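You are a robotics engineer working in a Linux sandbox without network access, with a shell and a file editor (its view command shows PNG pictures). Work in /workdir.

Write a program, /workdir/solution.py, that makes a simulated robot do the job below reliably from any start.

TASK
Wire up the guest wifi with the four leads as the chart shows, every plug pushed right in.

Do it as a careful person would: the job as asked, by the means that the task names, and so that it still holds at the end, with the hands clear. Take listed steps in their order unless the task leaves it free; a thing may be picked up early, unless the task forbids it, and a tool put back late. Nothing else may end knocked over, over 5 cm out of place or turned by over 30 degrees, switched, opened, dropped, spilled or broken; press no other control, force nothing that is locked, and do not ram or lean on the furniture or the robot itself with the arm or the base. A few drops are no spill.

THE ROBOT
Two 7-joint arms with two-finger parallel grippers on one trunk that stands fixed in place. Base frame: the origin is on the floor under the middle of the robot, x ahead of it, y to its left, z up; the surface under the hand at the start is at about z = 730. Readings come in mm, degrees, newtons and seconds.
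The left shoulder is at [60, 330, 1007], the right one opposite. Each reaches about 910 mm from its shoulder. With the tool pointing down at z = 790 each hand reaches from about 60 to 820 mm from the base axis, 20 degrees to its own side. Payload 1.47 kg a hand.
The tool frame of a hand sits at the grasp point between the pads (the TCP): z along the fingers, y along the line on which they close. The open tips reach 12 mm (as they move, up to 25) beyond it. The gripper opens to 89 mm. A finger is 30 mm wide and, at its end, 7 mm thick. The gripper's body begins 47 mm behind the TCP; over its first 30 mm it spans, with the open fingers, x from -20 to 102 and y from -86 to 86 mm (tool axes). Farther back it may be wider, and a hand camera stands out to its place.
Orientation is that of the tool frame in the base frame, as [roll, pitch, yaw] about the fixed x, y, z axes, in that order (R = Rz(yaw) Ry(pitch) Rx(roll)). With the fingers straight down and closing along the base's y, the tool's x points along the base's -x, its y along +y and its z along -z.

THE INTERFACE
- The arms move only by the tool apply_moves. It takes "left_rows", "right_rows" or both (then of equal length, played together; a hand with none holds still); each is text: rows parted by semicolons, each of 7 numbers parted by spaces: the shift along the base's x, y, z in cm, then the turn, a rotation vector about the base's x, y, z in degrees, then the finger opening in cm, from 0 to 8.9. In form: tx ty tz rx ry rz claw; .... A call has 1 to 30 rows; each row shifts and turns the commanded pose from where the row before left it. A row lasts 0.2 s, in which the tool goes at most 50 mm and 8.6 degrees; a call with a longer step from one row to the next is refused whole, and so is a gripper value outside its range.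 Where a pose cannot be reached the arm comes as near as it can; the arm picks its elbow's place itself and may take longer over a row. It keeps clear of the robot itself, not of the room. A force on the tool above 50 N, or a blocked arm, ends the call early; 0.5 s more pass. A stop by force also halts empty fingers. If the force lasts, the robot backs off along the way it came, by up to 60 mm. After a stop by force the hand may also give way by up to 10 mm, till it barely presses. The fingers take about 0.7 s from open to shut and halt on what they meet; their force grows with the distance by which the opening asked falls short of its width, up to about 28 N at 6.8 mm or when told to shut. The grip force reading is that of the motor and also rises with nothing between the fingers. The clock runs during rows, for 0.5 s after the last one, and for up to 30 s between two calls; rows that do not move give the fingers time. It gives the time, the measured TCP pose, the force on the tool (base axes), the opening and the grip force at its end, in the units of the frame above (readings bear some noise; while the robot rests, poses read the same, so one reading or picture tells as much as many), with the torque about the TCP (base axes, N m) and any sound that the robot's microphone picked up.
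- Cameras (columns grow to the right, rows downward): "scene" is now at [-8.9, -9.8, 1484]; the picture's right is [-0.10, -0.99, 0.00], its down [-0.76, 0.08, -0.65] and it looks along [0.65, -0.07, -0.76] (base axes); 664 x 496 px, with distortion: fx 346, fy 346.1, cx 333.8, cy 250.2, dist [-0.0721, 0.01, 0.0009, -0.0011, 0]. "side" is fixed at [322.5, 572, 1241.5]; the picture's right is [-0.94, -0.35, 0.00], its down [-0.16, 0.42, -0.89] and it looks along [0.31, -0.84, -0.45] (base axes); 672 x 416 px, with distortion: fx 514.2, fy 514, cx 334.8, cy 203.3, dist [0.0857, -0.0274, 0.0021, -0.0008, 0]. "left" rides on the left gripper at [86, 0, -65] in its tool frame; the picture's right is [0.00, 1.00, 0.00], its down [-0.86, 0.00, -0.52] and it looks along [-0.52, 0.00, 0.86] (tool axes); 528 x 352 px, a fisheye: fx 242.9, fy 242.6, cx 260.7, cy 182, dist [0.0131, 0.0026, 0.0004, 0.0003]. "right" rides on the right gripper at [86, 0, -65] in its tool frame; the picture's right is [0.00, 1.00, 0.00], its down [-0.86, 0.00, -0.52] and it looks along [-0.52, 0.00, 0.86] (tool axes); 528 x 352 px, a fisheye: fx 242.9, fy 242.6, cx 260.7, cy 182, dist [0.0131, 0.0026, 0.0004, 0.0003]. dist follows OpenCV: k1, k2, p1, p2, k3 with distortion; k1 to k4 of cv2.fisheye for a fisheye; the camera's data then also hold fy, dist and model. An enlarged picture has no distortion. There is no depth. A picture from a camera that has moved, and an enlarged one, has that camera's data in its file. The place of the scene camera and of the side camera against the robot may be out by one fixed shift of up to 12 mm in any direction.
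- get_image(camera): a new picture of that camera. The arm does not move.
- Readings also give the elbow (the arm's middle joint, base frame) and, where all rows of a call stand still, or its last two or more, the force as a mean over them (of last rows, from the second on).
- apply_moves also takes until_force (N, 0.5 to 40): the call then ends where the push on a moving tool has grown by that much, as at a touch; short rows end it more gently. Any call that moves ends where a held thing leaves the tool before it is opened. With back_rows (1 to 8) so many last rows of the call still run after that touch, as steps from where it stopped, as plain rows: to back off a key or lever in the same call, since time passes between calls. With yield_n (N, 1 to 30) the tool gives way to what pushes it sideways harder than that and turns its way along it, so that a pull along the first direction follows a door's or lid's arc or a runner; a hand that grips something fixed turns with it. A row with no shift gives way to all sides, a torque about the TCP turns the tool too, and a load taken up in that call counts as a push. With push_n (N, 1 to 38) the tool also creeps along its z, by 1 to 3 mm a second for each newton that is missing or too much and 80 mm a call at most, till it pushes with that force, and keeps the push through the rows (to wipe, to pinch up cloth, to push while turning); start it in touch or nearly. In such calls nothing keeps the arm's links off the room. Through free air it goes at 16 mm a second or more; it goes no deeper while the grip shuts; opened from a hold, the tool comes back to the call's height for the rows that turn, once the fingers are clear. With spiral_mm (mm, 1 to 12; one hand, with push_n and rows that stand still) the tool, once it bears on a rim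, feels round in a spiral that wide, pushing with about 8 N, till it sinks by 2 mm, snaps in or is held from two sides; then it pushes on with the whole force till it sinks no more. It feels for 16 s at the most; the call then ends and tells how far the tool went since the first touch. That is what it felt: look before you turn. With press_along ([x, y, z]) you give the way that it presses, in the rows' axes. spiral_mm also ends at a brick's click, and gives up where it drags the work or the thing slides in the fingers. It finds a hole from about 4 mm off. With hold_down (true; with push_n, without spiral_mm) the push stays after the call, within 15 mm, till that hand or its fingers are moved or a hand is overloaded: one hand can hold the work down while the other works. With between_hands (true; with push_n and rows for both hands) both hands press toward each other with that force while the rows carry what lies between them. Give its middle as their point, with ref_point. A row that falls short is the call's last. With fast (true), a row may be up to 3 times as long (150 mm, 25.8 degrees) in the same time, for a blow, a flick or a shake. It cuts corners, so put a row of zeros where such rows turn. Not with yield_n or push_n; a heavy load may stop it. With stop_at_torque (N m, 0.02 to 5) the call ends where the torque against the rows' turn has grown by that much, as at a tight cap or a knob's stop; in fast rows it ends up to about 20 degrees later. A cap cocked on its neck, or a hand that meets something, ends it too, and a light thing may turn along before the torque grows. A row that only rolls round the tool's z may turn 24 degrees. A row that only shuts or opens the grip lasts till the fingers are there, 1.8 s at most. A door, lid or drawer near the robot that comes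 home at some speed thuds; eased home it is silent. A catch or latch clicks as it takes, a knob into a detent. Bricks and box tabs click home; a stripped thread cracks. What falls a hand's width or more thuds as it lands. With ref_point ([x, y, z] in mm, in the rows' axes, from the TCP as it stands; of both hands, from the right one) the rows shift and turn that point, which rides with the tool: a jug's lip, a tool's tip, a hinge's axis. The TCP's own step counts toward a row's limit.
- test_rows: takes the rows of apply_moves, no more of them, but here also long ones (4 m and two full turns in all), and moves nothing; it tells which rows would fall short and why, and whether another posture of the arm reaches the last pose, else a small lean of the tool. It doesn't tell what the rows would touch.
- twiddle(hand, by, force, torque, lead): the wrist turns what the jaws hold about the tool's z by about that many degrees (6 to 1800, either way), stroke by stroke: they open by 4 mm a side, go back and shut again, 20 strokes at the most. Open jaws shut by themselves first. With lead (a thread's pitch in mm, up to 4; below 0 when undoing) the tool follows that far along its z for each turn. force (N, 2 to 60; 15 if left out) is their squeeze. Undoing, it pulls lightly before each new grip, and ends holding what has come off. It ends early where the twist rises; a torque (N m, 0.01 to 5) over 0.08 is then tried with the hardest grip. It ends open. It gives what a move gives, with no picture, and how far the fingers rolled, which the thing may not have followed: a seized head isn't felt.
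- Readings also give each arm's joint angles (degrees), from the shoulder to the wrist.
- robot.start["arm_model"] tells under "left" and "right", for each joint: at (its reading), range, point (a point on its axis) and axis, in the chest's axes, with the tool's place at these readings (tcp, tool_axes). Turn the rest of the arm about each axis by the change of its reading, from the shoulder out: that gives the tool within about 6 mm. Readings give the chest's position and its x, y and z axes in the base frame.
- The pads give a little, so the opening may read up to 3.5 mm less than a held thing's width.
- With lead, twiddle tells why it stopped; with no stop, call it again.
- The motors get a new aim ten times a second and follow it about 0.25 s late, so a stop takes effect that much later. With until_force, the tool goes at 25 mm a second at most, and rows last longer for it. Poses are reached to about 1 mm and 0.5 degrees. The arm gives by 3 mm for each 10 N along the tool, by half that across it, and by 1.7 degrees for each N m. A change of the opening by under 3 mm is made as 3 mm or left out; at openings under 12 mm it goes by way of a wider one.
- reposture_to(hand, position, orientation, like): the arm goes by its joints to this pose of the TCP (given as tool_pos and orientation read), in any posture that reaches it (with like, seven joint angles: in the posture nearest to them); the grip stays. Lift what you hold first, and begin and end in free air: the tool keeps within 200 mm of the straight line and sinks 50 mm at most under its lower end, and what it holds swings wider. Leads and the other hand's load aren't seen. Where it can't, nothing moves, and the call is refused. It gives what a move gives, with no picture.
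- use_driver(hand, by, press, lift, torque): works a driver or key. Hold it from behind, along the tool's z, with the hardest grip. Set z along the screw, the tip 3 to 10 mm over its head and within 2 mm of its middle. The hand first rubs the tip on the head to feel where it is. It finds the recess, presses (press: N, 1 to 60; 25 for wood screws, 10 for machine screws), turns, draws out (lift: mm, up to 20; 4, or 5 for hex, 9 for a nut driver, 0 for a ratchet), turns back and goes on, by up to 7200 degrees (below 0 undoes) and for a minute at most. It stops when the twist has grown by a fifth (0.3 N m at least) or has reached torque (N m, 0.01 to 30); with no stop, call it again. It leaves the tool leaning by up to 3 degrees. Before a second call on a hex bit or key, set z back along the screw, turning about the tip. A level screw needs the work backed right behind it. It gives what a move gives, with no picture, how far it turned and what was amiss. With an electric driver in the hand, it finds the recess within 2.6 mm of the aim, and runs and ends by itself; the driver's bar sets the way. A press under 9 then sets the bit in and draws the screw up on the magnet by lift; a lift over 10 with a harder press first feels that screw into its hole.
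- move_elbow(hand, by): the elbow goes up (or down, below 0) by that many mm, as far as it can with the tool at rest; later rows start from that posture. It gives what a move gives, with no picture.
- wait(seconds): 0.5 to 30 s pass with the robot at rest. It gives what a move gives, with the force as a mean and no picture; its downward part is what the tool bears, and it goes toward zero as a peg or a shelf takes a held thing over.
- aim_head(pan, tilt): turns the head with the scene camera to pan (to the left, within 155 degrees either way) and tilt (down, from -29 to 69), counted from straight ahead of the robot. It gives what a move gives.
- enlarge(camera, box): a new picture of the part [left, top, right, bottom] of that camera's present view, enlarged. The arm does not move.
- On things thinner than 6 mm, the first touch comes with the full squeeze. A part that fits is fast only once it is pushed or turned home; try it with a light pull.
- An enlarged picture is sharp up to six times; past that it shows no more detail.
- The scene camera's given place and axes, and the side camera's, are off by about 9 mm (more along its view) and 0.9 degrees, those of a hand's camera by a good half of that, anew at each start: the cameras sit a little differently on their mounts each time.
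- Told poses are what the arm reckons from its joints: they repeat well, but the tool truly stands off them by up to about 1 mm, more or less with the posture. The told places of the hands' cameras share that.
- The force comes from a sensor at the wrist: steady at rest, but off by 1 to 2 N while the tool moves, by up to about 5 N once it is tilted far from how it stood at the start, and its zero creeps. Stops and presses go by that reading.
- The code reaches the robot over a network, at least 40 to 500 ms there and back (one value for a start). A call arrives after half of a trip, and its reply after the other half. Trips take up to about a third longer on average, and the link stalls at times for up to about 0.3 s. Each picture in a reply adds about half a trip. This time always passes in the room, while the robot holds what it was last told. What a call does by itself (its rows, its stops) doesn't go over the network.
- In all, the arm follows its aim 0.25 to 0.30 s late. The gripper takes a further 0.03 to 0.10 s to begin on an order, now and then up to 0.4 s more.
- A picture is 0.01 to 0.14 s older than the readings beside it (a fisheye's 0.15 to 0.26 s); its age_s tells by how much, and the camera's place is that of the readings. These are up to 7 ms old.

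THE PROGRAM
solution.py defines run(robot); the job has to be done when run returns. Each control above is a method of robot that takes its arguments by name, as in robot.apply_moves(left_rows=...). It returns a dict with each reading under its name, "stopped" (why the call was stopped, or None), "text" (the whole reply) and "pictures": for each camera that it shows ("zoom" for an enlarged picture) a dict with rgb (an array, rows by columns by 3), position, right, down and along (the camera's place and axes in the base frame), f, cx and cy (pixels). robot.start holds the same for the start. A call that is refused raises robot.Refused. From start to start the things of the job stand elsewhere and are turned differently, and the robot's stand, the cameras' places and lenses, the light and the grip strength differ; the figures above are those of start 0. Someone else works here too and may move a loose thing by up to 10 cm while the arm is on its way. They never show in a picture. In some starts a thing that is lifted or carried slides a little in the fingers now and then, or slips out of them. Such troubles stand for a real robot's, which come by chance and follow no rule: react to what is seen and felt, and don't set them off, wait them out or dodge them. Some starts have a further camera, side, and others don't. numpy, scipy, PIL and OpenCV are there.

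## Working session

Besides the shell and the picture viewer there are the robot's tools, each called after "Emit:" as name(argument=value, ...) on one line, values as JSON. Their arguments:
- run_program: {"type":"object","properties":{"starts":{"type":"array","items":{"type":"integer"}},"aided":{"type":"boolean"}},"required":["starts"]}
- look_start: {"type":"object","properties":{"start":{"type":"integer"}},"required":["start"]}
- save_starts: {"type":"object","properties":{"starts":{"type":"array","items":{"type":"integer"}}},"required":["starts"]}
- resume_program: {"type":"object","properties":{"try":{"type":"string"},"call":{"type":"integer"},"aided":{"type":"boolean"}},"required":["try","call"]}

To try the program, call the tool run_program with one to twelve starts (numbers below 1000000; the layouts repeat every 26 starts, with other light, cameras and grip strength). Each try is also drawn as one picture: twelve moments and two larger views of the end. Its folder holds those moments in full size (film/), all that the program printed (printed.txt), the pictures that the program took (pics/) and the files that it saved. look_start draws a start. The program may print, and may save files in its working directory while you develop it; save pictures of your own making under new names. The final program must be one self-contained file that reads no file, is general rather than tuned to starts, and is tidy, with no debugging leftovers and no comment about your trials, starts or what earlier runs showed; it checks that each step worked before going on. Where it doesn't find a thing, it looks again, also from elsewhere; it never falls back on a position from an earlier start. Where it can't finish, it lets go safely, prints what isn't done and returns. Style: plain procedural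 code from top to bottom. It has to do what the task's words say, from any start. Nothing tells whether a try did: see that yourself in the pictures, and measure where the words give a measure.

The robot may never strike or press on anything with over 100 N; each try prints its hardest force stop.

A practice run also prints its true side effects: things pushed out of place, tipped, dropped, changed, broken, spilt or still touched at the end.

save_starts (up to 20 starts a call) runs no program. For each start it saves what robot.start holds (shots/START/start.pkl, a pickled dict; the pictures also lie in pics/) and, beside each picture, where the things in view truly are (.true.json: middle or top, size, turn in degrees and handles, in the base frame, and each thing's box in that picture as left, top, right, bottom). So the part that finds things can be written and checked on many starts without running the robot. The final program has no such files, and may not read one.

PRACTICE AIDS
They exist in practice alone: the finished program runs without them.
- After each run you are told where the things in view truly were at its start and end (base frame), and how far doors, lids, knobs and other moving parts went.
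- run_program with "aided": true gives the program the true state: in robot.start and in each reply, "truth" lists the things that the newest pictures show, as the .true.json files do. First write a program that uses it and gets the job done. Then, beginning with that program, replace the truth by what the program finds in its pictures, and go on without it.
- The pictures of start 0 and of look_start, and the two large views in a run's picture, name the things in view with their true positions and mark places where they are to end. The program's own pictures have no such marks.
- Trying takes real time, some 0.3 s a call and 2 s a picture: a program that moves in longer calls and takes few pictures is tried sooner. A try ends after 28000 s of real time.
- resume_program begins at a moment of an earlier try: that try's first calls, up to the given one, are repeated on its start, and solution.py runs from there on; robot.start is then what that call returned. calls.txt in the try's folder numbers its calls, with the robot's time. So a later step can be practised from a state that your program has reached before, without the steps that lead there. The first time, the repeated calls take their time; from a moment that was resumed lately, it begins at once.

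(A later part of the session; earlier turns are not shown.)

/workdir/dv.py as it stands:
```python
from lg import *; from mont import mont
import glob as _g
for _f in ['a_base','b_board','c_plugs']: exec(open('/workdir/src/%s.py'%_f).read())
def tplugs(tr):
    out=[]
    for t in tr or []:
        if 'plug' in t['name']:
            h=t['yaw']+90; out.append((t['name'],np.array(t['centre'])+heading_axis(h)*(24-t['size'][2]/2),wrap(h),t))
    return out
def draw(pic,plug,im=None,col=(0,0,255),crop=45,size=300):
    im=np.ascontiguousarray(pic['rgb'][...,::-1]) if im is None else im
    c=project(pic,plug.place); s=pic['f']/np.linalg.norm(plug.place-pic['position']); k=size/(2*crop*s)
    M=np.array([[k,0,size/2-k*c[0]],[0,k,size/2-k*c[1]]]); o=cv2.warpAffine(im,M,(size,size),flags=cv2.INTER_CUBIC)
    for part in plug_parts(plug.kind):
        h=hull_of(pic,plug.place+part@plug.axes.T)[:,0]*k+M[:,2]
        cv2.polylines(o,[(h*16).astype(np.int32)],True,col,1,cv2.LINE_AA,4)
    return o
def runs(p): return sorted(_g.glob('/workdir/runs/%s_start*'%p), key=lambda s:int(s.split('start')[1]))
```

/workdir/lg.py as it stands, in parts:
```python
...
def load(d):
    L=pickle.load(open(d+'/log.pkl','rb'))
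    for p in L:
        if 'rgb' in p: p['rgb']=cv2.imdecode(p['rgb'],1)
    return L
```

```bash
cd /workdir && cat src/f_plan.py src/m_v3.py src/z_dev.py
```

```text
# ---------------------------------------------------------------- choosing the next step

# Leads wait in lanes, this far in front of the sockets, so that no finished loop hangs over a loose plug.
LANES = [120.0, 220.0, 265.0, 310.0]


def loop_points(lead):
    """Where a lead runs once both its plugs are in."""
    left, right = (SOCKETS[index][2] for index in LEADS[lead])
    return np.array([table_point(25 + 125 * abs(np.sin(angle)) ** 0.8, (left + right + (left - right) * np.cos(angle)) / 2)[:2]
                     for angle in np.linspace(0, np.pi, 41)])


def distance_to(points, places):
    """How far each place is from the nearest of the points."""
    return cKDTree(points).query(np.asarray(places)[..., :2])[0] if len(points) else np.full(np.shape(places)[:-1], 999.0)


def under_loops(lead, places):
    """How much the other leads' finished loops are in the way at these places."""
    loops = [point for name in LEADS if name != lead and set(LEADS[name]) <= world.seated for point in loop_points(name)]
    return np.clip((45 - distance_to(loops, places)) / 18, 0, 1)


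def room_at(lead, places):
    """How far these places are from the other leads."""
    return distance_to(np.concatenate([points for name, points in world.cables.items() if name != lead]), places)


def finger_points(place, axes):
    """Spots of the table that the fingers come down on."""
    spots = np.array([[a, b, 0] for a in (-20, -11, -2, 6) for b in (-17, -11, 11, 17)])
    return np.asarray(place)[..., None, :] + spots @ np.swapaxes(axes, -1, -2)


def assign(seen):
    """Give each loose plug its end of the lead, its socket, and the anchor that its cable comes from."""
    loose = []
    for lead, sockets in LEADS.items():
        ends = dict(zip((1, -1), sockets[::1 if world.right_way[lead] > -0.3 else -1]))
        sides = [side for side in ends if ends[side] not in world.seated]
        own = sorted((plug for plug in seen if plug.lead == lead), key=lambda plug: -plug.share)[:len(sides)]
        own.sort(key=lambda plug: -board_coordinates(plug.place)[1])
        if len(own) < len(sides) and own and wrap(heading_of(own[0].axes) - world.board[3]) < 0:
            sides.reverse()
        for plug, side in zip(own, sides):
            plug.side, plug.index, plug.kind = side, ends[side], SOCKETS[ends[side]][1]
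            plug.partner = next((mate for mate in own if mate is not plug), None)
            plug.last = ends[-side] in world.seated
            plug.anchor = (table_point(38, SOCKETS[ends[-side]][2]) if plug.last else
                           plug.partner.place if plug.partner else plug.place - (CABLE[lead] + 48) * plug.axes[:, 0])
            loose.append(plug)
    return loose


def lanes_of(loose):
    """Give the leads with no plug in yet their lanes, in the order in which they lie; what lies on top goes farther out."""
    courses = {plug.lead: np.array(board_coordinates([plug.place, plug.anchor][::plug.side]))[:, ::-1]
               for plug in loose if not plug.last}

    def farther(outer, inner):
        (far, far_along), (near, near_along) = courses[outer], courses[inner]
        alongs = np.linspace(max(far_along[0], near_along[0]), min(far_along[1], near_along[1]), 9)
        lead_by = np.interp(alongs, far_along, far) - np.interp(alongs, near_along, near)
        return np.clip(lead_by / 20, -1, 1).mean() + 2 * ((outer, inner) in world.crossings) - 2 * ((inner, outer) in world.crossings)

    order = max(permutations(courses), key=lambda order: sum(farther(outer, inner) for inner, outer in combinations(order, 2)))
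    return {lead: lane for lane, lead in enumerate(order, 1 if world.seated else 0)}


def facing_from(plug, places):
    """The heading in which a plug lies at ease at these places."""
    chords, sideways = places - plug.anchor, world.board[3] + 90 * plug.side
    return np.clip(wrap(np.degrees(np.arctan2(chords[..., 1], chords[..., 0])), sideways), sideways - 35, sideways + 35)


def lane_spot(plug, lane):
    half = CABLE[plug.lead] / 2 + 22
    middle = np.clip(np.mean([SOCKETS[index][2] for index in LEADS[plug.lead]]), half - 235, 280 - half)
    place = table_point(LANES[lane], middle + plug.side * half)
    return place, facing_from(plug, place)


def free_spot(plug):
    """The best place near a plug to lay it down, while the lead's other plug is in."""
    right, back = heading_axis(world.board[3] - 90), heading_axis(world.board[3] + 180)
    places = plane_grid(table_point(222, 30), right, back, 276, 132, 1 / 12).reshape(-1, 3)
    headings = facing_from(plug, places)
    room = room_at(plug.lead, finger_points(places, np.array([frame(heading) for heading in headings]))).min(1)
    span = np.linalg.norm(places - plug.anchor, axis=1) / CABLE[plug.lead]
    cost = (np.linalg.norm(places - plug.place, axis=1) / 60 + 4 * np.clip((20 - room) / 12, 0, 1)
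            + 6 * under_loops(plug.lead, places) + 60 * np.maximum(span - 0.97, 0) + 12 * np.maximum(0.85 - span, 0))
    return places[cost.argmin()], headings[cost.argmin()]


def partner_cost(plug):
    """How badly the lead's other plug comes to lie if this one goes in first."""
    if not plug.partner:
        return 0.0
    socket = table_point(0, SOCKETS[plug.index][2])
    chord, radius = plug.partner.place - socket, CABLE[plug.lead] + 15
    rest = socket + radius * chord / np.linalg.norm(chord)
    along = board_coordinates(rest)[1]
    return (np.clip(max(-245 - along, along - 300) / 5, 0, 12) + 4 * under_loops(plug.lead, rest)
            + max(radius - np.linalg.norm(chord), 0) / 25 + np.clip((30 - room_at(plug.lead, rest)) / 10, 0, 2))


def wishes(loose):
    """What could be done next, with its cost: the outer leads go to their lanes first, then the innermost goes in."""
    lanes = lanes_of(loose)
    note("lanes", lanes, world.crossings, dict(world.right_way))
    for plug in loose:
        lane = lanes.get(plug.lead)
        spot = free_spot(plug) if plug.last else lane_spot(plug, lane)
        wait = 0 if plug.last else 8 * (1 + lane - min(lanes.values()))
        short, beside = np.subtract(board_coordinates(spot[0]), board_coordinates(plug.place))
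        astray = bool(lane) and (short > 22 or abs(beside) > 50)
        if astray:
            wait = -7 * lane - np.linalg.norm(spot[0] - plug.anchor) / 100
        yield wait + (0 if astray else 4.5) + 4 * (room_at(plug.lead, spot[0]) < 22), plug, "aside", spot
        yield wait + 6.5, plug, "tug", spot
        if plug.lead in world.on_side and not astray:
            yield wait, plug, "tumble", spot
        elif not astray:
            yield wait + partner_cost(plug), plug, "insert", spot


def tug_point(plug):
    """A free stretch of a lead's cable near its plug, in the guise of a plug, and the place to drag it to."""
    points = world.cables[plug.lead]
    distance, along = board_coordinates(np.c_[points, 0 * points[:, 0]])
    span = np.linalg.norm(points - plug.place[:2], axis=1)
    cost = (np.abs(span - 60) / 30 + 9 * (span < 45) + np.clip((26 - room_at(plug.lead, points)) / 3, 0, 9)
            + 9 * under_loops(plug.lead, points) + 9 * (distance < 60) + 9 * (along < -275))
    near = points[np.linalg.norm(points - points[cost.argmin()], axis=1) < 14]
    place, way = np.r_[near.mean(0), TABLE + 7], np.linalg.svd(near - near.mean(0), full_matrices=False)[2][0]
    way = np.r_[way, 0] * np.sign(way @ (plug.place - place)[:2])
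    outward = heading_axis(world.board[3]) * np.clip(distance[cost.argmin()] - 280, -45, 45)
    heading = np.degrees(np.arctan2(way[1], way[0]))
    return SimpleNamespace(**dict(vars(plug), place=place, axes=frame(heading))), (place - 40 * way + outward, heading)


def plans_for(cost, plug, action, spot, loose):
    """The hands and grips with which a wish can be met, each with its cost."""
    cost += world.tries[plug.index, action]
    if action == "tug":
        plug, spot = tug_point(plug)
    heading = wrap(heading_of(plug.axes), world.board[3] + 90 * plug.side)
    place, axes, spot = np.r_[plug.place[:2], TABLE + 7], frame(heading), (spot[0], wrap(spot[1], heading))
    fingers = finger_points(place, axes)
    bodies = [other.place[:2] + ahead * other.axes[:2, 0] for other in loose if other.index != plug.index for ahead in (-10, 0, 10, 20)]
    cost += 1.5 * (room_at(plug.lead, fingers).min() < 4) + 7 * (distance_to(bodies, fingers).min() < 10) + 8 * under_loops(plug.lead, place)
    way = np.linspace(place, spot[0], 12)
    height = CARRY_HEIGHT if under_loops(plug.lead, way).any() or room_at(plug.lead, way[2:]).min() < 25 else TABLE + 25
    grips = {"insert": [(tilt, 0, 0) for tilt in (10, 18, 25)], "tumble": [(0, 25 * plug.side, 0)]}.get(action) or [
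        (tilt, roll, backward) for tilt in (0, 15) for roll in (0, -12, 12, -20, 20, -27, 27) for backward in (0, -180 * plug.side)]
    for tilt, roll, backward in grips:
        tumble = -70 * plug.side * (action == "tumble")
        grip = grip_pose(tilt, roll, backward, 7.0 if action == "insert" else 2.0)
        goal = plug_pose(plug.index, 14) if action == "insert" else (spot[0], frame(spot[1], 0, tumble))
        poses = with_grip(place, axes, grip), with_grip(*goal, grip)
        for hand in SIDE if clear_of_boxes(poses[0]) else ():
            reach = max(stretch(hand, pose) for pose in poses)
            turn = max(wrist_turn(hand, place, heading + backward), wrist_turn(hand, spot[0], spot[1] + backward) * (action != "insert"))
            effort = reach + 8 * max(reach - 0.85, 0) + max(turn - 140, 0) / 20 + abs(roll) / 20 + abs(backward) / 180 + tilt / 20
            if reach < 0.97 and turn < 170:
                yield SimpleNamespace(cost=cost + effort + world.tries[plug.index, hand] / 4, hand=hand, plug=plug, action=action,
                                      heading=heading, tilt=tilt, roll=roll, backward=backward, tumble=tumble, grip=grip, spot=spot,
                                      height=height)


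def reachable(plan):
    """Ask the robot whether the arm gets through a plan's poses."""
    hand, place, heading = plan.hand, plan.plug.place, plan.heading
    view = viewing_pose(place, heading + plan.backward, 22, 220, 90)
    goal = (plug_pose(plan.plug.index, -24)[0], world.board[3]) if plan.action == "insert" else plan.spot
    path = [(place, frame(heading))] + carry_path(place, heading, *goal, CARRY_HEIGHT, 30)
    path.append(plug_pose(plan.plug.index, 22) if plan.action == "insert" else (goal[0], frame(goal[1], 0, plan.tumble)))
    poses = swing_path(world.aim[hand], view, heading + plan.backward, 45) + [with_grip(*pose, plan.grip) for pose in path]
    rows = rows_through(world.aim[hand], poses, PLUG_OPENING, 1000, 90)
    text = call("test_rows", **{hand + "_rows": rows_text(rows)})["text"]
    if "fall short" in text: note("short", hand, plan.plug.index, plan.action, plan.heading, plan.tilt, len(rows), text[:150])
    return "fall short" not in text


def choose(loose):
    plans = sorted((plan for wish in wishes(loose) for plan in plans_for(*wish, loose)), key=lambda plan: plan.cost)
    best = {}
    for plan in plans: best.setdefault((plan.plug.index, plan.action), round(float(plan.cost), 1))
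    note("costs", " ".join("%d%s:%.1f" % (k[0], k[1][:3], v) for k, v in list(best.items())[:8]))
    return next((plan for plan in plans[:60] if reachable(plan)), None)


def run(robot):
    begin(robot)
    find_board()
    world.seated, world.on_side, world.tries, world.right_way = set(), set(), Counter(), Counter()
    world.miss = {hand: np.zeros(2) for hand in SIDE}
    for turn in range(26):
        look("scene", row_points(0, 280))
        loose = assign(survey())
        note("SURVEY", turn, [(p.index, np.round(board_coordinates(p.place)).astype(int).tolist(), round(heading_of(p.axes))) for p in loose])
        plan = choose(loose)
        if plan is None:
            break
        note("CHOSE", plan.hand, plan.plug.lead, plan.plug.index, plan.action, plan.heading, plan.tilt, plan.roll, plan.backward, np.array(board_coordinates(plan.spot[0])), plan.spot[1])
        done = work(plan)
        world.tries[plan.plug.index, plan.action] += 1 if done else 3
        world.tries[plan.plug.index, plan.hand] += 0 if done else 3
        park(plan.hand)
    survey(True)
    print("seated", sorted(world.seated), turn, [h for h in world.heard if "snap" not in h])

import pickle as _pk, time as _tm
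_LOG = []
def _fmt(v):
    if isinstance(v, np.ndarray): return "[" + " ".join("%.1f" % x for x in v.ravel()) + "]"
    if isinstance(v, (float, np.floating)): return "%.2f" % v
    if isinstance(v, (list, tuple)): return "(" + " ".join(_fmt(x) for x in v) + ")"
    return str(v)
def note(*a):
    with open("notes.txt", "a") as f: f.write("%d %.0f " % (_N[0], world.now["t"]) + " ".join(_fmt(v) for v in a) + "\n")
_N = [0]
_call = call
def call(name, **a):
    r = _call(name, **a); _N[0] += 1
    for k, p in r.get("pictures", {}).items():
        import sys
        f = sys._getframe(1); tags = []
        while f and f.f_code.co_name != "run": tags.append(f.f_code.co_name); f = f.f_back
        q = dict(p, camera=a.get("camera"), tags=tags, truth=r.get("truth"), t=world.now["t"], tool={h: tool_pose(h) for h in SIDE},
                 opening={h: world.now[h + "_opening"] for h in SIDE}, mount={c: v.copy() for c, v in world.mount.items()}, board=getattr(world, "board", None), note=getattr(world, "note", None), n=_N[0])
        q["rgb"] = cv2.imencode(".png", p["rgb"])[1]
        _LOG.append(q)
    return r
_run = run
def run(robot):
    try:
        _run(robot)
    finally:
        _pk.dump(_LOG, open("log.pkl", "wb"))
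```

```bash
cd /workdir && ls runs | tail -30 && cat sm.py && python3 sm.py 016 0 1 2 5 10 15
```

```text
014_start10
014_start2
014_start3
014_start4
014_start5
014_start6
014_start8
014_start9
015_start13
015_start14
015_start15
015_start16
015_start17
015_start18
015_start19
015_start20
015_start21
015_start22
015_start23
015_start24
016_start0
016_start1
016_start10
016_start15
016_start2
016_start22
016_start24
016_start4
016_start5
016_start7
import sys,re,glob
# one line for each turn
for d in sorted(glob.glob('runs/%s_start*'%sys.argv[1]), key=lambda s:int(s.split('start')[1])):
    if len(sys.argv)>2 and d.split('start')[1] not in sys.argv[2].split(','): continue
    if not glob.glob(d+'/notes.txt'): continue
    print('==',d); line=''; last=None; sv=''
    for l in open(d+'/notes.txt'):
        w=l.split(); v=[[float(x) for x in g.split()] for g in re.findall(r'\[([-\d. ]*?)\]',l)]
        if len(w)<3: continue
        k=w[2]
        if k=='SURVEY': sv=l
        if k=='CHOSE':
            if line: print(line)
            m=re.search(r'\(%s \((-?\d+) (-?\d+)\)'%w[5],sv)
            line='%s %s%s %s @%s,%s h%.0f t%s r%s%s'%(w[0],w[3][0],w[5],w[6],m and m.group(1),m and m.group(2),float(w[7]),w[8],w[9],' bk' if w[10]!='0' else '')
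            if w[6]!='insert': line+=' ->%.0f,%.0f'%tuple(v[0])
        if k=='inspect' and float(w[-1])<.75: line+=' insp%s'%w[-1]
        if k=='blocked': line+=' BLOCKED'
        if k=='touch': line+=' T%.0f'%v[0][2]
        if k=='closed': line+=' c%.1f'%float(w[3])
        if k=='inhand': line+=' ih(%.1f %.0f %.0f)'%tuple(v[0])
        if k=='carried' and w[3]!='True': line+=' NOTCARRIED'
        if k=='down': line+=' dn%.0f'%v[0][2]
        if k=='push': last=v
        if k=='PRESS': line+=' %s(%.1f,%.1f d%.0f)'%(w[-1],last[0][1],last[0][2],last[0][0])
        if k=='NOTE': line+=' '+' '.join(w[3:])
    print(line); print('  last',sv.strip()[:150])
== runs/016_start0
28 r0 aside @290,144 h110 t0 r0 ->310,280 T-1 c16.0 dn0
50 r1 aside @264,-19 h-82 t0 r0 ->310,-19 insp0.71 T-1 c16.0 dn0
72 r4 aside @167,89 h93 t0 r0 ->265,144 insp0.72 T-1 c16.0 dn0
94 r5 aside @153,-127 h-64 t0 r0 ->265,-150 insp0.62 T-1 c16.0 dn1
115 r7 aside @106,151 h103 t0 r-12 ->220,59 insp0.31 T-2 c17.3 dn0
137 r8 aside @28,-163 h-225 t15 r20 bk ->220,-235 insp0.69 T-2 c17.3 dn1
159 r7 aside @235,-79 h77 t0 r0 ->220,59 insp0.39 T-1 c16.0 dn0
180 r8 aside @190,-202 h-25 t0 r0 ->220,-235 insp0.65 T-1 c16.0 dn1
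202 r9 insert @125,-241 h-91 t10 r0 T-1 c16.0 ih(0.4 3 -0) ih(0.1 3 -1) in(0.7,-0.4 d15)
242 r3 insert @66,163 h74 t10 r0 insp0.74 T-2 c16.0 ih(1.3 3 -0) ih(1.8 3 -1) in(0.8,0.3 d13)
280 r8 insert @221,-230 h-61 t10 r0 insp0.57 T-1 c16.7 c16.4 ih(-0.0 2 -7) ih(-0.2 -0 6) in(0.8,0.5 d9)
324 r7 insert @191,19 h121 t10 r0 insp0.34 T-1 c16.0 ih(0.7 2 5) ih(1.5 1 0) in(0.0,-0.2 d9)
360 r5 insert @265,-150 h-89 t10 r0 insp0.53 T-1 c16.0 ih(0.5 5 -1) ih(0.1 4 -1) in(0.8,-0.6 d11)
402 r4 insert @243,120 h131 t10 r0 insp0.63 T-1 c16.0 ih(0.8 4 -2) ih(1.1 4 -2) in(-0.0,-0.5 d10)
443 l1 insert @308,-18 h-91 t10 r0 insp0.57 T0 c16.0 ih(0.4 3 -1) ih(1.1 4 3) in(0.4,0.1 d13)
483 l0 insert @276,276 h141 t10 r0 T0 c16.0 ih(0.7 3 0) ih(-0.3 4 -1) in(0.8,-0.1 d14)
  last 519 919 SURVEY 16 ()
```

```bash
cd /workdir && cat nv.py sv.py lg.py && ls runs/016_*0* | head -50
```

```text
import sys,re
d='runs/%s/notes.txt'%sys.argv[1]
keep=sys.argv[2].split(',') if len(sys.argv)>2 and sys.argv[2]!='-' else None
a=int(sys.argv[3]) if len(sys.argv)>3 else 0; b=int(sys.argv[4]) if len(sys.argv)>4 else 10**9
for l in open(d):
    w=l.split()
    if len(w)<3 or not w[0].isdigit(): continue
    if not a<=int(w[0])<=b: continue
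    if (keep and w[2] in keep) or (not keep and w[2] not in('push','kind','costs')): print(l.rstrip()[:200])
# montage of top-down maps of the surveys of a run:  sv.py run [n n n ...]
from dv import *
exec(open('src/d_survey.py').read())
import sys
def maps(d,sel=None):
    L=load('runs/'+d); S=[p for p in L if 'survey' in p['tags']]; ims=[]
    for a,b in zip(S[::2],S[1::2]):
        if sel and not any(0<=n-b['n']<=4 for n in sel): continue
        world.mount=a['mount']; world.board=a['board']
        right, back = heading_axis(world.board[3] - 90), heading_axis(world.board[3] + 180)
        grid = plane_grid(table_point(140, 20), right, back, 340, 170, 1.2)
        top=np.zeros(grid.shape,np.uint8)
        for p in (a,b):
            px=project(p,grid); m=in_picture(p,px); top[m]=sample(p['rgb'],px)[m]
        im=np.ascontiguousarray(top[...,::-1]); cv2.putText(im,d[4:]+' %d'%b['n'],(5,400),0,.8,(0,0,255),2); ims.append(im)
    return ims
ims=[]
for a in sys.argv[1:]:
    d,*s=a.split(':'); ims+=maps(d,[int(x) for x in s[0].split(',')] if s else None)
mont(ims,'v/a.png',3 if len(ims)>4 else 2,600 if len(ims)>4 else 800)
import pickle, cv2, glob, numpy as np
def load(d):
    L=pickle.load(open(d+'/log.pkl','rb'))
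    for p in L:
        if 'rgb' in p: p['rgb']=cv2.imdecode(p['rgb'],1)
    return L
runs/016_start0:
calls.txt
film
film.png
log.pkl
notes.txt
pics
printed.txt
solution.py

runs/016_start10:
calls.txt
film
film.png
log.pkl
notes.txt
pics
printed.txt
solution.py
```

```bash
cd /workdir && python3 sm.py 016 1,2,5,10,15 && python3 sv.py 016_start0:113,135,157,178,200,278,322,358,519
```

```text
== runs/016_start1
28 l0 aside @227,157 h93 t0 r0 ->310,280 insp0.72 T0 c16.0 dn1
50 r1 aside @234,-15 h-74 t0 r0 ->310,-19 insp0.72 T0 c16.0 dn2
72 r5 aside @195,-65 h-97 t0 r0 ->265,-150 insp0.54 T-0 c16.0 dn1
93 l4 aside @161,123 h68 t0 r0 ->265,144 insp0.34 T0 c16.0 dn2
113 r8 aside @116,-184 h-90 t0 r0 ->220,-235 insp0.61 T0 c16.0 dn-0
135 r7 aside @123,43 h63 t0 r0 ->220,59 insp0.30 T-0 c16.0 dn0
157 l3 aside @62,300 h91 t0 r-12 ->120,224 T-0 c17.6 NOTCARRIED
177 r9 aside @46,-161 h-87 t0 r20 ->120,-235 insp0.74 T-1 c17.6 NOTCARRIED
197 r9 insert @78,-200 h-93 t10 r0 insp0.66 T0 c16.0 ih(0.7 3 -1) ih(0.4 3 -0) in(-0.8,0.2 d14)
237 r3 insert @72,165 h75 t10 r0 T-0 c16.0 ih(0.2 3 -1) ih(0.4 3 -1) in(0.0,0.1 d14)
276 r8 insert @218,-235 h-85 t10 r0 insp0.52 T-0 c16.0 ih(0.9 1 -1) ih(1.4 0 -4) in(-0.7,-0.0 d6)
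311 r7 insert @206,7 h114 t10 r0 insp0.36 T0 c16.0 ih(0.0 2 -0) ih(0.6 2 2) in(-0.8,-0.2 d10)
347 r5 insert @266,-149 h-92 t10 r0 insp0.46 T0 c16.0 ih(0.4 5 -2) ih(0.5 4 -2) in(-0.5,0.3 d10)
387 r4 insert @244,119 h133 t18 r0 insp0.73 T0 c16.0 ih(0.8 3 -1) ih(0.9 4 -3) in(-0.4,-0.3 d10)
423 l1 insert @310,-19 h-90 t10 r0 insp0.68 T0 c16.0 ih(0.4 3 -1) ih(0.7 3 -0) in(0.2,-0.3 d13)
463 l0 insert @277,275 h142 t10 r0 T0 c16.0 ih(0.5 4 1) ih(-0.1 4 -0) in(0.4,-0.1 d15)
  last 503 1071 SURVEY 16 ()
== runs/016_start2
28 l4 aside @165,98 h82 t0 r0 ->310,144 insp0.47 T0 c16.1 dn0
50 r5 aside @214,-133 h-67 t0 r0 ->310,-150 insp0.45 T-0 c16.1 dn0
71 l0 aside @140,255 h94 t0 r0 ->265,280 T0 c16.1 dn1
91 r1 aside @135,6 h-63 t0 r0 ->265,-19 insp0.71 T-0 c16.1 dn0
113 r8 aside @104,-231 h-92 t0 r0 ->220,-235 insp0.63 T-0 c16.1 dn0
135 r7 aside @105,37 h66 t0 r0 ->220,59 insp0.30 T-0 c16.1 dn-0
157 r9 aside @51,-232 h-81 t0 r20 ->120,-235 T-1 c17.5 dn0
179 r9 insert @120,-233 h-95 t10 r0 T-0 c16.1 ih(0.1 4 -2) ih(-0.3 3 -1) in(-0.7,-0.4 d14)
218 l3 insert @78,166 h75 t18 r0 insp0.72 T0 c16.1 ih(0.1 3 -2) ih(0.6 4 -2) rim(-1.1,-1.0 d0) in(1.3,0.8 d14)
269 r8 insert @219,-233 h-91 t10 r0 insp0.56 T-0 c16.1 ih(0.3 1 -1) ih(-0.6 0 7) in(-0.8,-0.4 d7)
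307 r7 insert @205,8 h115 t10 r0 insp0.36 T-0 c16.1 ih(0.0 1 -1) ih(0.1 3 -0) in(-1.0,0.4 d11)
343 l1 insert @264,-18 h-90 t10 r0 insp0.72 T0 c16.1 ih(0.3 3 -1) ih(0.4 3 -1) in(1.7,0.2 d13)
382 l0 insert @257,301 h132 t10 r0 T0 c16.1 ih(0.2 3 -0) ih(0.7 2 -0) in(1.8,0.3 d13)
420 r5 insert @309,-149 h-90 t10 r0 insp0.46 T-0 c16.1 ih(0.5 4 -1) ih(-0.1 4 -2) in(-0.1,-0.3 d11)
461 r4 insert @263,94 h141 t18 r0 insp0.54 T-0 c16.1 ih(-0.2 3 -1) ih(-1.0 5 -3) in(-0.9,0.2 d12)
  last 499 954 SURVEY 15 ()
== runs/016_start5
28 r0 aside @189,283 h92 t0 r0 ->310,280 insp0.72 T0 c16.0 dn0
50 r1 aside @180,4 h-64 t0 r0 ->310,-19 insp0.70 T0 c16.0 dn1
72 r7 aside @142,38 h107 t0 r0 ->265,59 insp0.24 T0 c16.0 dn0
94 r8 aside @135,-206 h-62 t0 r0 ->265,-235 T0 c16.0 dn1
115 r5 aside @144,-132 h-104 t0 r0 ->220,-150 insp0.47 T0 c16.0 dn-0
135 r4 aside @97,115 h65 t0 r0 ->220,144 insp0.57 T1 c16.0 dn0
157 l3 aside @80,251 h98 t0 r0 ->120,224 T1 c16.0 dn0
178 r9 aside @38,-226 h-84 t0 r20 ->120,-235 insp0.68 T-0 c17.6 dn0
200 r9 insert @120,-236 h-90 t10 r0 insp0.74 T0 c16.0 ih(0.7 3 -0) ih(0.2 4 0) in(0.1,-0.1 d13)
241 r3 insert @120,165 h82 t10 r0 T0 c16.0 ih(0.7 2 -0) ih(0.7 3 -1) in(1.4,0.4 d13)
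281 r5 insert @221,-150 h-89 t10 r0 insp0.53 T0 c16.0 ih(0.1 4 5) ih(0.3 4 -1) in(1.0,0.2 d10)
323 r4 insert @216,144 h118 t10 r0 insp0.63 T0 c16.0 ih(0.7 5 -2) ih(0.3 4 -2) in(1.1,0.3 d10)
360 r8 insert @261,-238 h-85 t10 r0 insp0.53 T0 c16.0 ih(0.3 1 -1) ih(0.6 3 -8) in(0.5,0.0 d6)
397 r7 insert @231,-14 h121 t10 r0 insp0.33 T-0 c16.0 ih(0.1 2 6) ih(0.3 1 -1) in(0.7,0.5 d9)
435 l1 insert @308,-21 h-90 t10 r0 insp0.70 T1 c16.0 ih(0.3 2 -0) ih(-0.7 3 -1) in(0.5,-0.1 d14)
478 r0 insert @277,273 h142 t10 r0 T0 c16.0 ih(0.7 2 -0) ih(0.2 3 -1) in(2.0,0.3 d13)
  last 517 979 SURVEY 16 ()
== runs/016_start10
28 l0 aside @216,225 h98 t0 r0 ->310,280 T0 c15.9 dn0
49 r1 aside @185,2 h-67 t0 r0 ->310,-19 insp0.69 T4 c15.9 dn0
71 r5 aside @229,-32 h-123 t0 r0 ->265,-150 insp0.41 T1 c15.9 dn0
93 l4 aside @159,125 h69 t0 r0 ->265,144 insp0.40 T0 c15.9 dn0
115 r8 aside @188,-204 h-107 t0 r0 ->220,-235 insp0.58 T0 c15.9 dn0
137 r7 aside @114,40 h69 t0 r0 ->220,59 insp0.30 T0 c15.9 dn-0
157 r9 insert @137,-195 h-91 t10 r0 T0 c15.9 ih(0.2 5 -2) ih(-0.6 4 1) in(-0.8,0.1 d15)
199 r3 insert @78,165 h76 t10 r0 T0 c15.9 ih(0.2 3 -1) ih(0.1 5 -1) in(0.9,0.1 d14)
240 r8 insert @219,-235 h-90 t10 r0 insp0.56 T0 c15.9 ih(0.7 3 -2) ih(-0.8 1 8) in(-0.6,-0.1 d7)
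278 r7 insert @206,7 h115 t10 r0 insp0.37 T0 c15.9 ih(0.3 2 -0) ih(-0.0 2 1) in(0.1,0.0 d10)
316 r5 insert @264,-149 h-91 t10 r0 insp0.46 T0 c15.9 ih(0.2 5 6) ih(-0.4 5 -2) in(-0.2,-0.2 d12)
356 r4 insert @243,120 h133 t10 r0 T0 c15.9 ih(0.9 5 -2) ih(-0.0 4 -2) in(0.5,-0.2 d11)
398 l1 insert @309,-19 h-90 t10 r0 insp0.70 T0 c15.9 ih(0.3 3 -0) ih(1.0 3 -1) rim(-0.8,-0.5 d0) in(1.1,0.7 d14)
446 l0 insert @276,274 h142 t10 r0 T0 c15.9 ih(0.7 3 0) ih(1.4 2 -1) in(0.8,-0.1 d13)
  last 481 816 SURVEY 14 ()
== runs/016_start15
28 l0 aside @185,104 h82 t0 r0 ->310,280 insp0.72 T0 c16.1 dn0
48 r1 aside @241,-17 h-75 t0 r0 ->310,-19 insp0.71 T0 c16.1 dn-0
70 l4 aside @150,92 h88 t0 r0 ->265,144 insp0.45 T0 c16.1 dn0
92 r5 aside @167,-134 h-68 t0 r0 ->265,-150 insp0.51 T0 c16.1 dn1
112 r8 aside @108,-127 h-93 t0 r0 ->220,-235 insp0.61 T0 c16.1 dn0
133 l7 aside @102,35 h66 t0 r0 ->220,59 insp0.19 T4 c16.1 dn0
153 r9 insert @62,-190 h-70 t18 r0 insp0.72 T-0 c16.1 ih(0.5 3 -2) ih(0.0 4 -2) in(-0.5,-0.2 d14)
192 l3 insert @137,164 h84 t10 r0 insp0.71 T-0 c16.1 ih(0.4 3 -2) ih(-0.0 4 -1) in(0.1,0.2 d14)
232 r8 insert @219,-236 h-90 t10 r0 insp0.57 T-0 c16.1 ih(0.6 1 -1) ih(0.8 2 -4) in(-0.3,0.0 d6)
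268 r7 insert @204,8 h115 t10 r0 insp0.34 T0 c16.1 ih(0.1 2 -0) ih(-0.0 2 0) in(-0.1,0.3 d10)
306 l4 insert @263,144 h91 t18 r0 insp0.47 T-0 c16.1 ih(1.0 6 -1) ih(0.2 4 -1) in(0.2,-0.2 d11)
347 l5 insert @243,-125 h-129 t25 r0 insp0.56 T-0 c16.1 ih(0.2 2 1) ih(-0.4 5 -10) in(-0.4,0.4 d11)
389 l1 insert @308,-18 h-90 t10 r0 insp0.69 T0 c16.1 ih(0.5 3 -1) ih(0.9 3 -1) in(0.7,-0.3 d13)
427 l0 insert @274,277 h141 t10 r0 T-0 c16.1 ih(0.7 3 0) ih(-0.1 3 -1) in(0.9,-0.3 d14)
  last 466 832 SURVEY 14 ()
```

View /workdir/v/a.png

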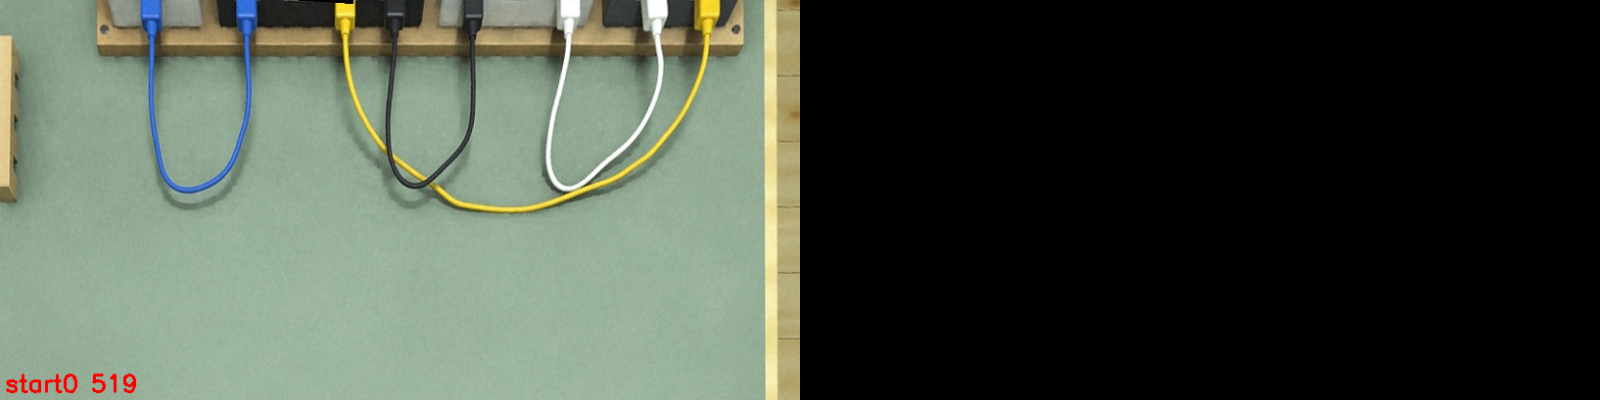

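```bash
cd /workdir && cat dv.py mont.py; python3 - <<'E'
from lg import *
L=load('runs/016_start0')
print(len(L))
for p in L:
    if p['truth'] and p['n']>270:
        for t in p['truth']:
            if 'white' in t['name'].lower():
                print(p['n'],p['tags'][:2],t['name'],t['centre'],t.get('yaw'),t.get('tilt'))
E
```

```text
from lg import *; from mont import mont
import glob as _g
for _f in ['a_base','b_board','c_plugs']: exec(open('/workdir/src/%s.py'%_f).read())
def tplugs(tr):
    out=[]
    for t in tr or []:
        if 'plug' in t['name']:
            h=t['yaw']+90; out.append((t['name'],np.array(t['centre'])+heading_axis(h)*(24-t['size'][2]/2),wrap(h),t))
    return out
def draw(pic,plug,im=None,col=(0,0,255),crop=45,size=300):
    im=np.ascontiguousarray(pic['rgb'][...,::-1]) if im is None else im
    c=project(pic,plug.place); s=pic['f']/np.linalg.norm(plug.place-pic['position']); k=size/(2*crop*s)
    M=np.array([[k,0,size/2-k*c[0]],[0,k,size/2-k*c[1]]]); o=cv2.warpAffine(im,M,(size,size),flags=cv2.INTER_CUBIC)
    for part in plug_parts(plug.kind):
        h=hull_of(pic,plug.place+part@plug.axes.T)[:,0]*k+M[:,2]
        cv2.polylines(o,[(h*16).astype(np.int32)],True,col,1,cv2.LINE_AA,4)
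    return o
def runs(p): return sorted(_g.glob('/workdir/runs/%s_start*'%p), key=lambda s:int(s.split('start')[1]))
import sys,cv2,numpy as np
def mont(files,out,cols=3,w=None):
    ims=[cv2.imread(f) if isinstance(f,str) else f for f in files]
    if w is None: w=max(i.shape[1] for i in ims)
    ims=[cv2.resize(i,(w,int(i.shape[0]*w/i.shape[1])),interpolation=cv2.INTER_CUBIC if w>i.shape[1] else cv2.INTER_AREA) for i in ims]
    h=max(i.shape[0] for i in ims)
    rows=(len(ims)+cols-1)//cols
    M=np.zeros((rows*h,cols*w,3),np.uint8)
    for k,i in enumerate(ims):
        M[k//cols*h:k//cols*h+i.shape[0],k%cols*w:k%cols*w+w]=i
    cv2.imwrite(out,M)
if __name__=='__main__':
    mont(sys.argv[4:],sys.argv[1],int(sys.argv[2]),int(sys.argv[3]) or None)
96
277 ['look'] white lead [504.0, -191.0, 734.0] None None
277 ['look'] white usb plug [502.0, -51.0, 737.0] 17.0 90
277 ['look'] white small usb plug [491.0, -322.0, 739.0] -154.0 89
278 ['look', 'table_pictures'] white lead [504.0, -191.0, 734.0] None None
278 ['look', 'table_pictures'] white usb plug [502.0, -51.0, 737.0] 17.0 90
278 ['look', 'table_pictures'] white small usb plug [491.0, -322.0, 739.0] -154.0 89
279 ['look', 'table_pictures'] white lead [504.0, -191.0, 734.0] None None
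279 ['look', 'table_pictures'] white usb plug [502.0, -51.0, 737.0] 17.0 90
279 ['look', 'table_pictures'] white small usb plug [491.0, -322.0, 739.0] -154.0 89
282 ['look', 'inspect'] white lead [504.0, -191.0, 734.0] None None
282 ['look', 'inspect'] white usb plug [502.0, -51.0, 737.0] 17.0 90
282 ['look', 'inspect'] white small usb plug [491.0, -322.0, 739.0] -154.0 89
293 ['look', 'see_in_hand'] white lead [501.0, -192.0, 734.0] None None
293 ['look', 'see_in_hand'] white usb plug [503.0, -51.0, 737.0] 14.0 90
293 ['look', 'see_in_hand'] white small usb plug [490.0, -323.0, 738.0] -153.0 87
296 ['look', 'see_in_hand'] white lead [580.0, -191.0, 749.0] None None
296 ['look', 'see_in_hand'] white usb plug [515.0, -64.0, 737.0] 27.0 90
296 ['look', 'see_in_hand'] white small usb plug [667.0, -274.0, 777.0] -90.0 87
321 ['look'] white lead [601.0, -195.0, 752.0] None None
321 ['look'] white usb plug [523.0, -75.0, 737.0] 31.0 90
321 ['look'] white small usb plug [698.0, -274.0, 778.0] -90.0 85
322 ['look', 'table_pictures'] white lead [601.0, -195.0, 752.0] None None
322 ['look', 'table_pictures'] white usb plug [523.0, -75.0, 737.0] 31.0 90
322 ['look', 'table_pictures'] white small usb plug [698.0, -274.0, 778.0] -90.0 85
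323 ['look', 'table_pictures'] white lead [601.0, -195.0, 752.0] None None
323 ['look', 'table_pictures'] white usb plug [523.0, -75.0, 737.0] 31.0 90
323 ['look', 'table_pictures'] white small usb plug [698.0, -274.0, 778.0] -90.0 85
326 ['look', 'inspect'] white lead [601.0, -195.0, 752.0] None None
326 ['look', 'inspect'] white usb plug [523.0, -75.0, 737.0] 31.0 90
326 ['look', 'inspect'] white small usb plug [698.0, -274.0, 778.0] -90.0 85
333 ['look', 'see_in_hand'] white lead [601.0, -195.0, 752.0] None None
333 ['look', 'see_in_hand'] white usb plug [524.0, -74.0, 737.0] 31.0 90
333 ['look', 'see_in_hand'] white small usb plug [698.0, -274.0, 778.0] -90.0 85
336 ['look', 'see_in_hand'] white lead [608.0, -242.0, 759.0] None None
336 ['look', 'see_in_hand'] white usb plug [668.0, -206.0, 776.0] -89.0 90
336 ['look', 'see_in_hand'] white small usb plug [698.0, -275.0, 776.0] -86.0 89
357 ['look'] white lead [626.0, -235.0, 756.0] None None
357 ['look'] white usb plug [700.0, -206.0, 776.0] -90.0 90
357 ['look'] white small usb plug [698.0, -276.0, 776.0] -85.0 90
358 ['look', 'table_pictures'] white lead [626.0, -235.0, 756.0] None None
358 ['look', 'table_pictures'] white usb plug [700.0, -206.0, 776.0] -90.0 90
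358 ['look', 'table_pictures'] white small usb plug [698.0, -276.0, 776.0] -85.0 90
359 ['look', 'table_pictures'] white lead [626.0, -235.0, 756.0] None None
359 ['look', 'table_pictures'] white usb plug [700.0, -206.0, 776.0] -90.0 90
359 ['look', 'table_pictures'] white small usb plug [698.0, -276.0, 776.0] -85.0 90
362 ['look', 'inspect'] white lead [626.0, -235.0, 756.0] None None
362 ['look', 'inspect'] white usb plug [700.0, -206.0, 776.0] -90.0 90
362 ['look', 'inspect'] white small usb plug [698.0, -276.0, 776.0] -85.0 90
371 ['look', 'see_in_hand'] white lead [626.0, -235.0, 756.0] None None
371 ['look', 'see_in_hand'] white usb plug [700.0, -206.0, 776.0] -90.0 90
371 ['look', 'see_in_hand'] white small usb plug [698.0, -276.0, 776.0] -85.0 90
374 ['look', 'see_in_hand'] white lead [626.0, -235.0, 756.0] None None
374 ['look', 'see_in_hand'] white usb plug [700.0, -206.0, 776.0] -90.0 90
374 ['look', 'see_in_hand'] white small usb plug [698.0, -276.0, 776.0] -85.0 90
399 ['look'] white lead [626.0, -235.0, 756.0] None None
399 ['look'] white usb plug [700.0, -206.0, 776.0] -90.0 90
399 ['look'] white small usb plug [698.0, -276.0, 776.0] -85.0 90
400 ['look', 'table_pictures'] white lead [626.0, -235.0, 756.0] None None
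400 ['look', 'table_pictures'] white usb plug [700.0, -206.0, 776.0] -90.0 90
400 ['look', 'table_pictures'] white small usb plug [698.0, -276.0, 776.0] -85.0 90
401 ['look', 'table_pictures'] white lead [626.0, -235.0, 756.0] None None
401 ['look', 'table_pictures'] white usb plug [700.0, -206.0, 776.0] -90.0 90
401 ['look', 'table_pictures'] white small usb plug [698.0, -276.0, 776.0] -85.0 90
404 ['look', 'inspect'] white lead [626.0, -235.0, 756.0] None None
404 ['look', 'inspect'] white usb plug [700.0, -206.0, 776.0] -90.0 90
404 ['look', 'inspect'] white small usb plug [698.0, -276.0, 776.0] -85.0 90
413 ['look', 'see_in_hand'] white lead [626.0, -235.0, 756.0] None None
413 ['look', 'see_in_hand'] white usb plug [700.0, -206.0, 776.0] -90.0 90
413 ['look', 'see_in_hand'] white small usb plug [698.0, -276.0, 776.0] -85.0 90
416 ['look', 'see_in_hand'] white lead [626.0, -235.0, 756.0] None None
416 ['look', 'see_in_hand'] white usb plug [700.0, -206.0, 776.0] -90.0 90
416 ['look', 'see_in_hand'] white small usb plug [698.0, -276.0, 776.0] -85.0 90
440 ['look'] white lead [626.0, -235.0, 756.0] None None
440 ['look'] white usb plug [700.0, -206.0, 776.0] -90.0 90
440 ['look'] white small usb plug [698.0, -276.0, 776.0] -85.0 90
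441 ['look', 'table_pictures'] white lead [626.0, -235.0, 756.0] None None
441 ['look', 'table_pictures'] white usb plug [700.0, -206.0, 776.0] -90.0 90
441 ['look', 'table_pictures'] white small usb plug [698.0, -276.0, 776.0] -85.0 90
442 ['look', 'table_pictures'] white lead [626.0, -235.0, 756.0] None None
442 ['look', 'table_pictures'] white usb plug [700.0, -206.0, 776.0] -90.0 90
442 ['look', 'table_pictures'] white small usb plug [698.0, -276.0, 776.0] -85.0 90
445 ['look', 'inspect'] white lead [626.0, -235.0, 756.0] None None
445 ['look', 'inspect'] white usb plug [700.0, -206.0, 776.0] -90.0 90
445 ['look', 'inspect'] white small usb plug [698.0, -276.0, 776.0] -85.0 90
452 ['look', 'see_in_hand'] white lead [626.0, -235.0, 756.0] None None
452 ['look', 'see_in_hand'] white usb plug [700.0, -206.0, 776.0] -90.0 90
452 ['look', 'see_in_hand'] white small usb plug [698.0, -276.0, 776.0] -85.0 90
455 ['look', 'see_in_hand'] white lead [626.0, -235.0, 756.0] None None
455 ['look', 'see_in_hand'] white usb plug [700.0, -206.0, 776.0] -90.0 90
455 ['look', 'see_in_hand'] white small usb plug [698.0, -276.0, 776.0] -85.0 90
480 ['look'] white lead [626.0, -235.0, 756.0] None None
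480 ['look'] white usb plug [700.0, -206.0, 776.0] -90.0 90
480 ['look'] white small usb plug [698.0, -276.0, 776.0] -85.0 90
481 ['look', 'table_pictures'] white lead [626.0, -235.0, 756.0] None None
481 ['look', 'table_pictures'] white usb plug [700.0, -206.0, 776.0] -90.0 90
481 ['look', 'table_pictures'] white small usb plug [698.0, -276.0, 776.0] -85.0 90
482 ['look', 'table_pictures'] white lead [626.0, -235.0, 756.0] None None
482 ['look', 'table_pictures'] white usb plug [700.0, -206.0, 776.0] -90.0 90
482 ['look', 'table_pictures'] white small usb plug [698.0, -276.0, 776.0] -85.0 90
485 ['look', 'inspect'] white lead [626.0, -235.0, 756.0] None None
485 ['look', 'inspect'] white usb plug [700.0, -206.0, 776.0] -90.0 90
485 ['look', 'inspect'] white small usb plug [698.0, -276.0, 776.0] -85.0 90
492 ['look', 'see_in_hand'] white lead [626.0, -235.0, 756.0] None None
492 ['look', 'see_in_hand'] white usb plug [700.0, -206.0, 776.0] -90.0 90
492 ['look', 'see_in_hand'] white small usb plug [698.0, -276.0, 776.0] -85.0 90
495 ['look', 'see_in_hand'] white lead [626.0, -235.0, 756.0] None None
495 ['look', 'see_in_hand'] white usb plug [700.0, -206.0, 776.0] -90.0 90
495 ['look', 'see_in_hand'] white small usb plug [698.0, -276.0, 776.0] -85.0 90
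517 ['look'] white lead [626.0, -235.0, 756.0] None None
517 ['look'] white usb plug [700.0, -206.0, 776.0] -90.0 90
517 ['look'] white small usb plug [698.0, -276.0, 776.0] -85.0 90
518 ['look', 'table_pictures'] white lead [626.0, -235.0, 756.0] None None
518 ['look', 'table_pictures'] white usb plug [700.0, -206.0, 776.0] -90.0 90
518 ['look', 'table_pictures'] white small usb plug [698.0, -276.0, 776.0] -85.0 90
519 ['look', 'table_pictures'] white lead [626.0, -235.0, 756.0] None None
519 ['look', 'table_pictures'] white usb plug [700.0, -206.0, 776.0] -90.0 90
519 ['look', 'table_pictures'] white small usb plug [698.0, -276.0, 776.0] -85.0 90
521 ['look', 'table_pictures'] white lead [626.0, -235.0, 756.0] None None
521 ['look', 'table_pictures'] white usb plug [700.0, -206.0, 776.0] -90.0 90
521 ['look', 'table_pictures'] white small usb plug [698.0, -276.0, 776.0] -85.0 90
524 ['look', 'table_pictures'] white lead [626.0, -235.0, 756.0] None None
524 ['look', 'table_pictures'] white usb plug [700.0, -206.0, 776.0] -90.0 90
524 ['look', 'table_pictures'] white small usb plug [698.0, -276.0, 776.0] -85.0 90
```

```bash
cd /workdir && python3 nv.py 016_start0 push,PRESS,closed,inhand 280 325
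```

```text
289 532 closed 16.70 28.30 [-0.3 0.2 0.3] [0.2 -0.1 0.1]
292 536 closed 16.40 28.30 [0.1 0.1 4.8] [0.4 0.0 0.1]
293 536 inhand [-0.0 1.5 -7.1] 0.95
296 549 inhand [-0.2 -0.5 6.4] 0.87
301 556 push [-0.8 0.3 -0.3] [-0.4 0.1 -0.1] [0.1 -0.1 0.2] [-0.1 0.1 -0.6] ()
302 557 push [0.2 0.5 -0.4] [-2.1 0.1 0.5] [1.3 -0.3 0.3] [-0.1 0.2 -0.6] ()
303 559 push [1.2 0.6 -0.5] [-5.9 -0.3 0.5] [2.5 -0.4 1.4] [-0.1 0.2 -0.1] ()
304 560 push [2.0 0.5 -0.6] [-7.7 -0.4 0.5] [3.7 -0.4 2.3] [-0.1 0.4 -0.1] ()
305 561 push [2.4 0.6 -0.6] [-11.8 -0.5 0.8] [5.3 -0.3 3.3] [0.3 0.4 -0.1] ()
306 562 push [2.6 0.5 -0.3] [-14.1 -0.8 0.5] [7.2 -0.4 4.2] [0.1 0.2 -0.3] ()
307 564 push [2.7 0.6 -0.4] [-17.8 -0.3 1.0] [9.1 -0.7 5.1] [0.0 0.4 -0.2] ()
308 565 push [3.6 0.5 -0.4] [-19.5 -0.4 0.4] [10.4 -0.7 6.3] [-0.2 0.3 -0.1] ()
309 566 push [3.6 0.5 -0.4] [-23.4 -1.2 0.9] [12.3 -0.7 7.1] [0.0 0.4 -0.1] ()
310 568 push [3.8 0.5 -0.4] [-27.3 -0.8 1.5] [14.4 -0.8 8.4] [-0.1 -0.0 0.2] ()
311 569 push [3.9 0.4 -0.4] [-30.1 -1.6 0.9] [16.3 -0.9 9.6] [-0.1 0.5 -0.1] ()
312 570 push [4.3 0.2 -0.4] [-32.8 -0.7 0.8] [17.9 -1.0 10.7] [0.1 0.3 -0.4] ()
313 572 push [8.6 0.8 0.5] [-28.5 -0.3 -1.9] [15.9 -1.7 11.1] [0.1 -0.2 -0.2] (heard: snap)
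314 573 push [8.8 0.8 0.5] [-34.6 -1.1 0.6] [18.0 -1.7 11.6] [0.1 -0.2 -0.2] (heard: snap)
314 573 PRESS 8 [0.0 0.0] in
```

```bash
cd /workdir && python3 sv.py 016_start0:28,115,137,159,180,202,280,324,360
```

```text
(no output)
```

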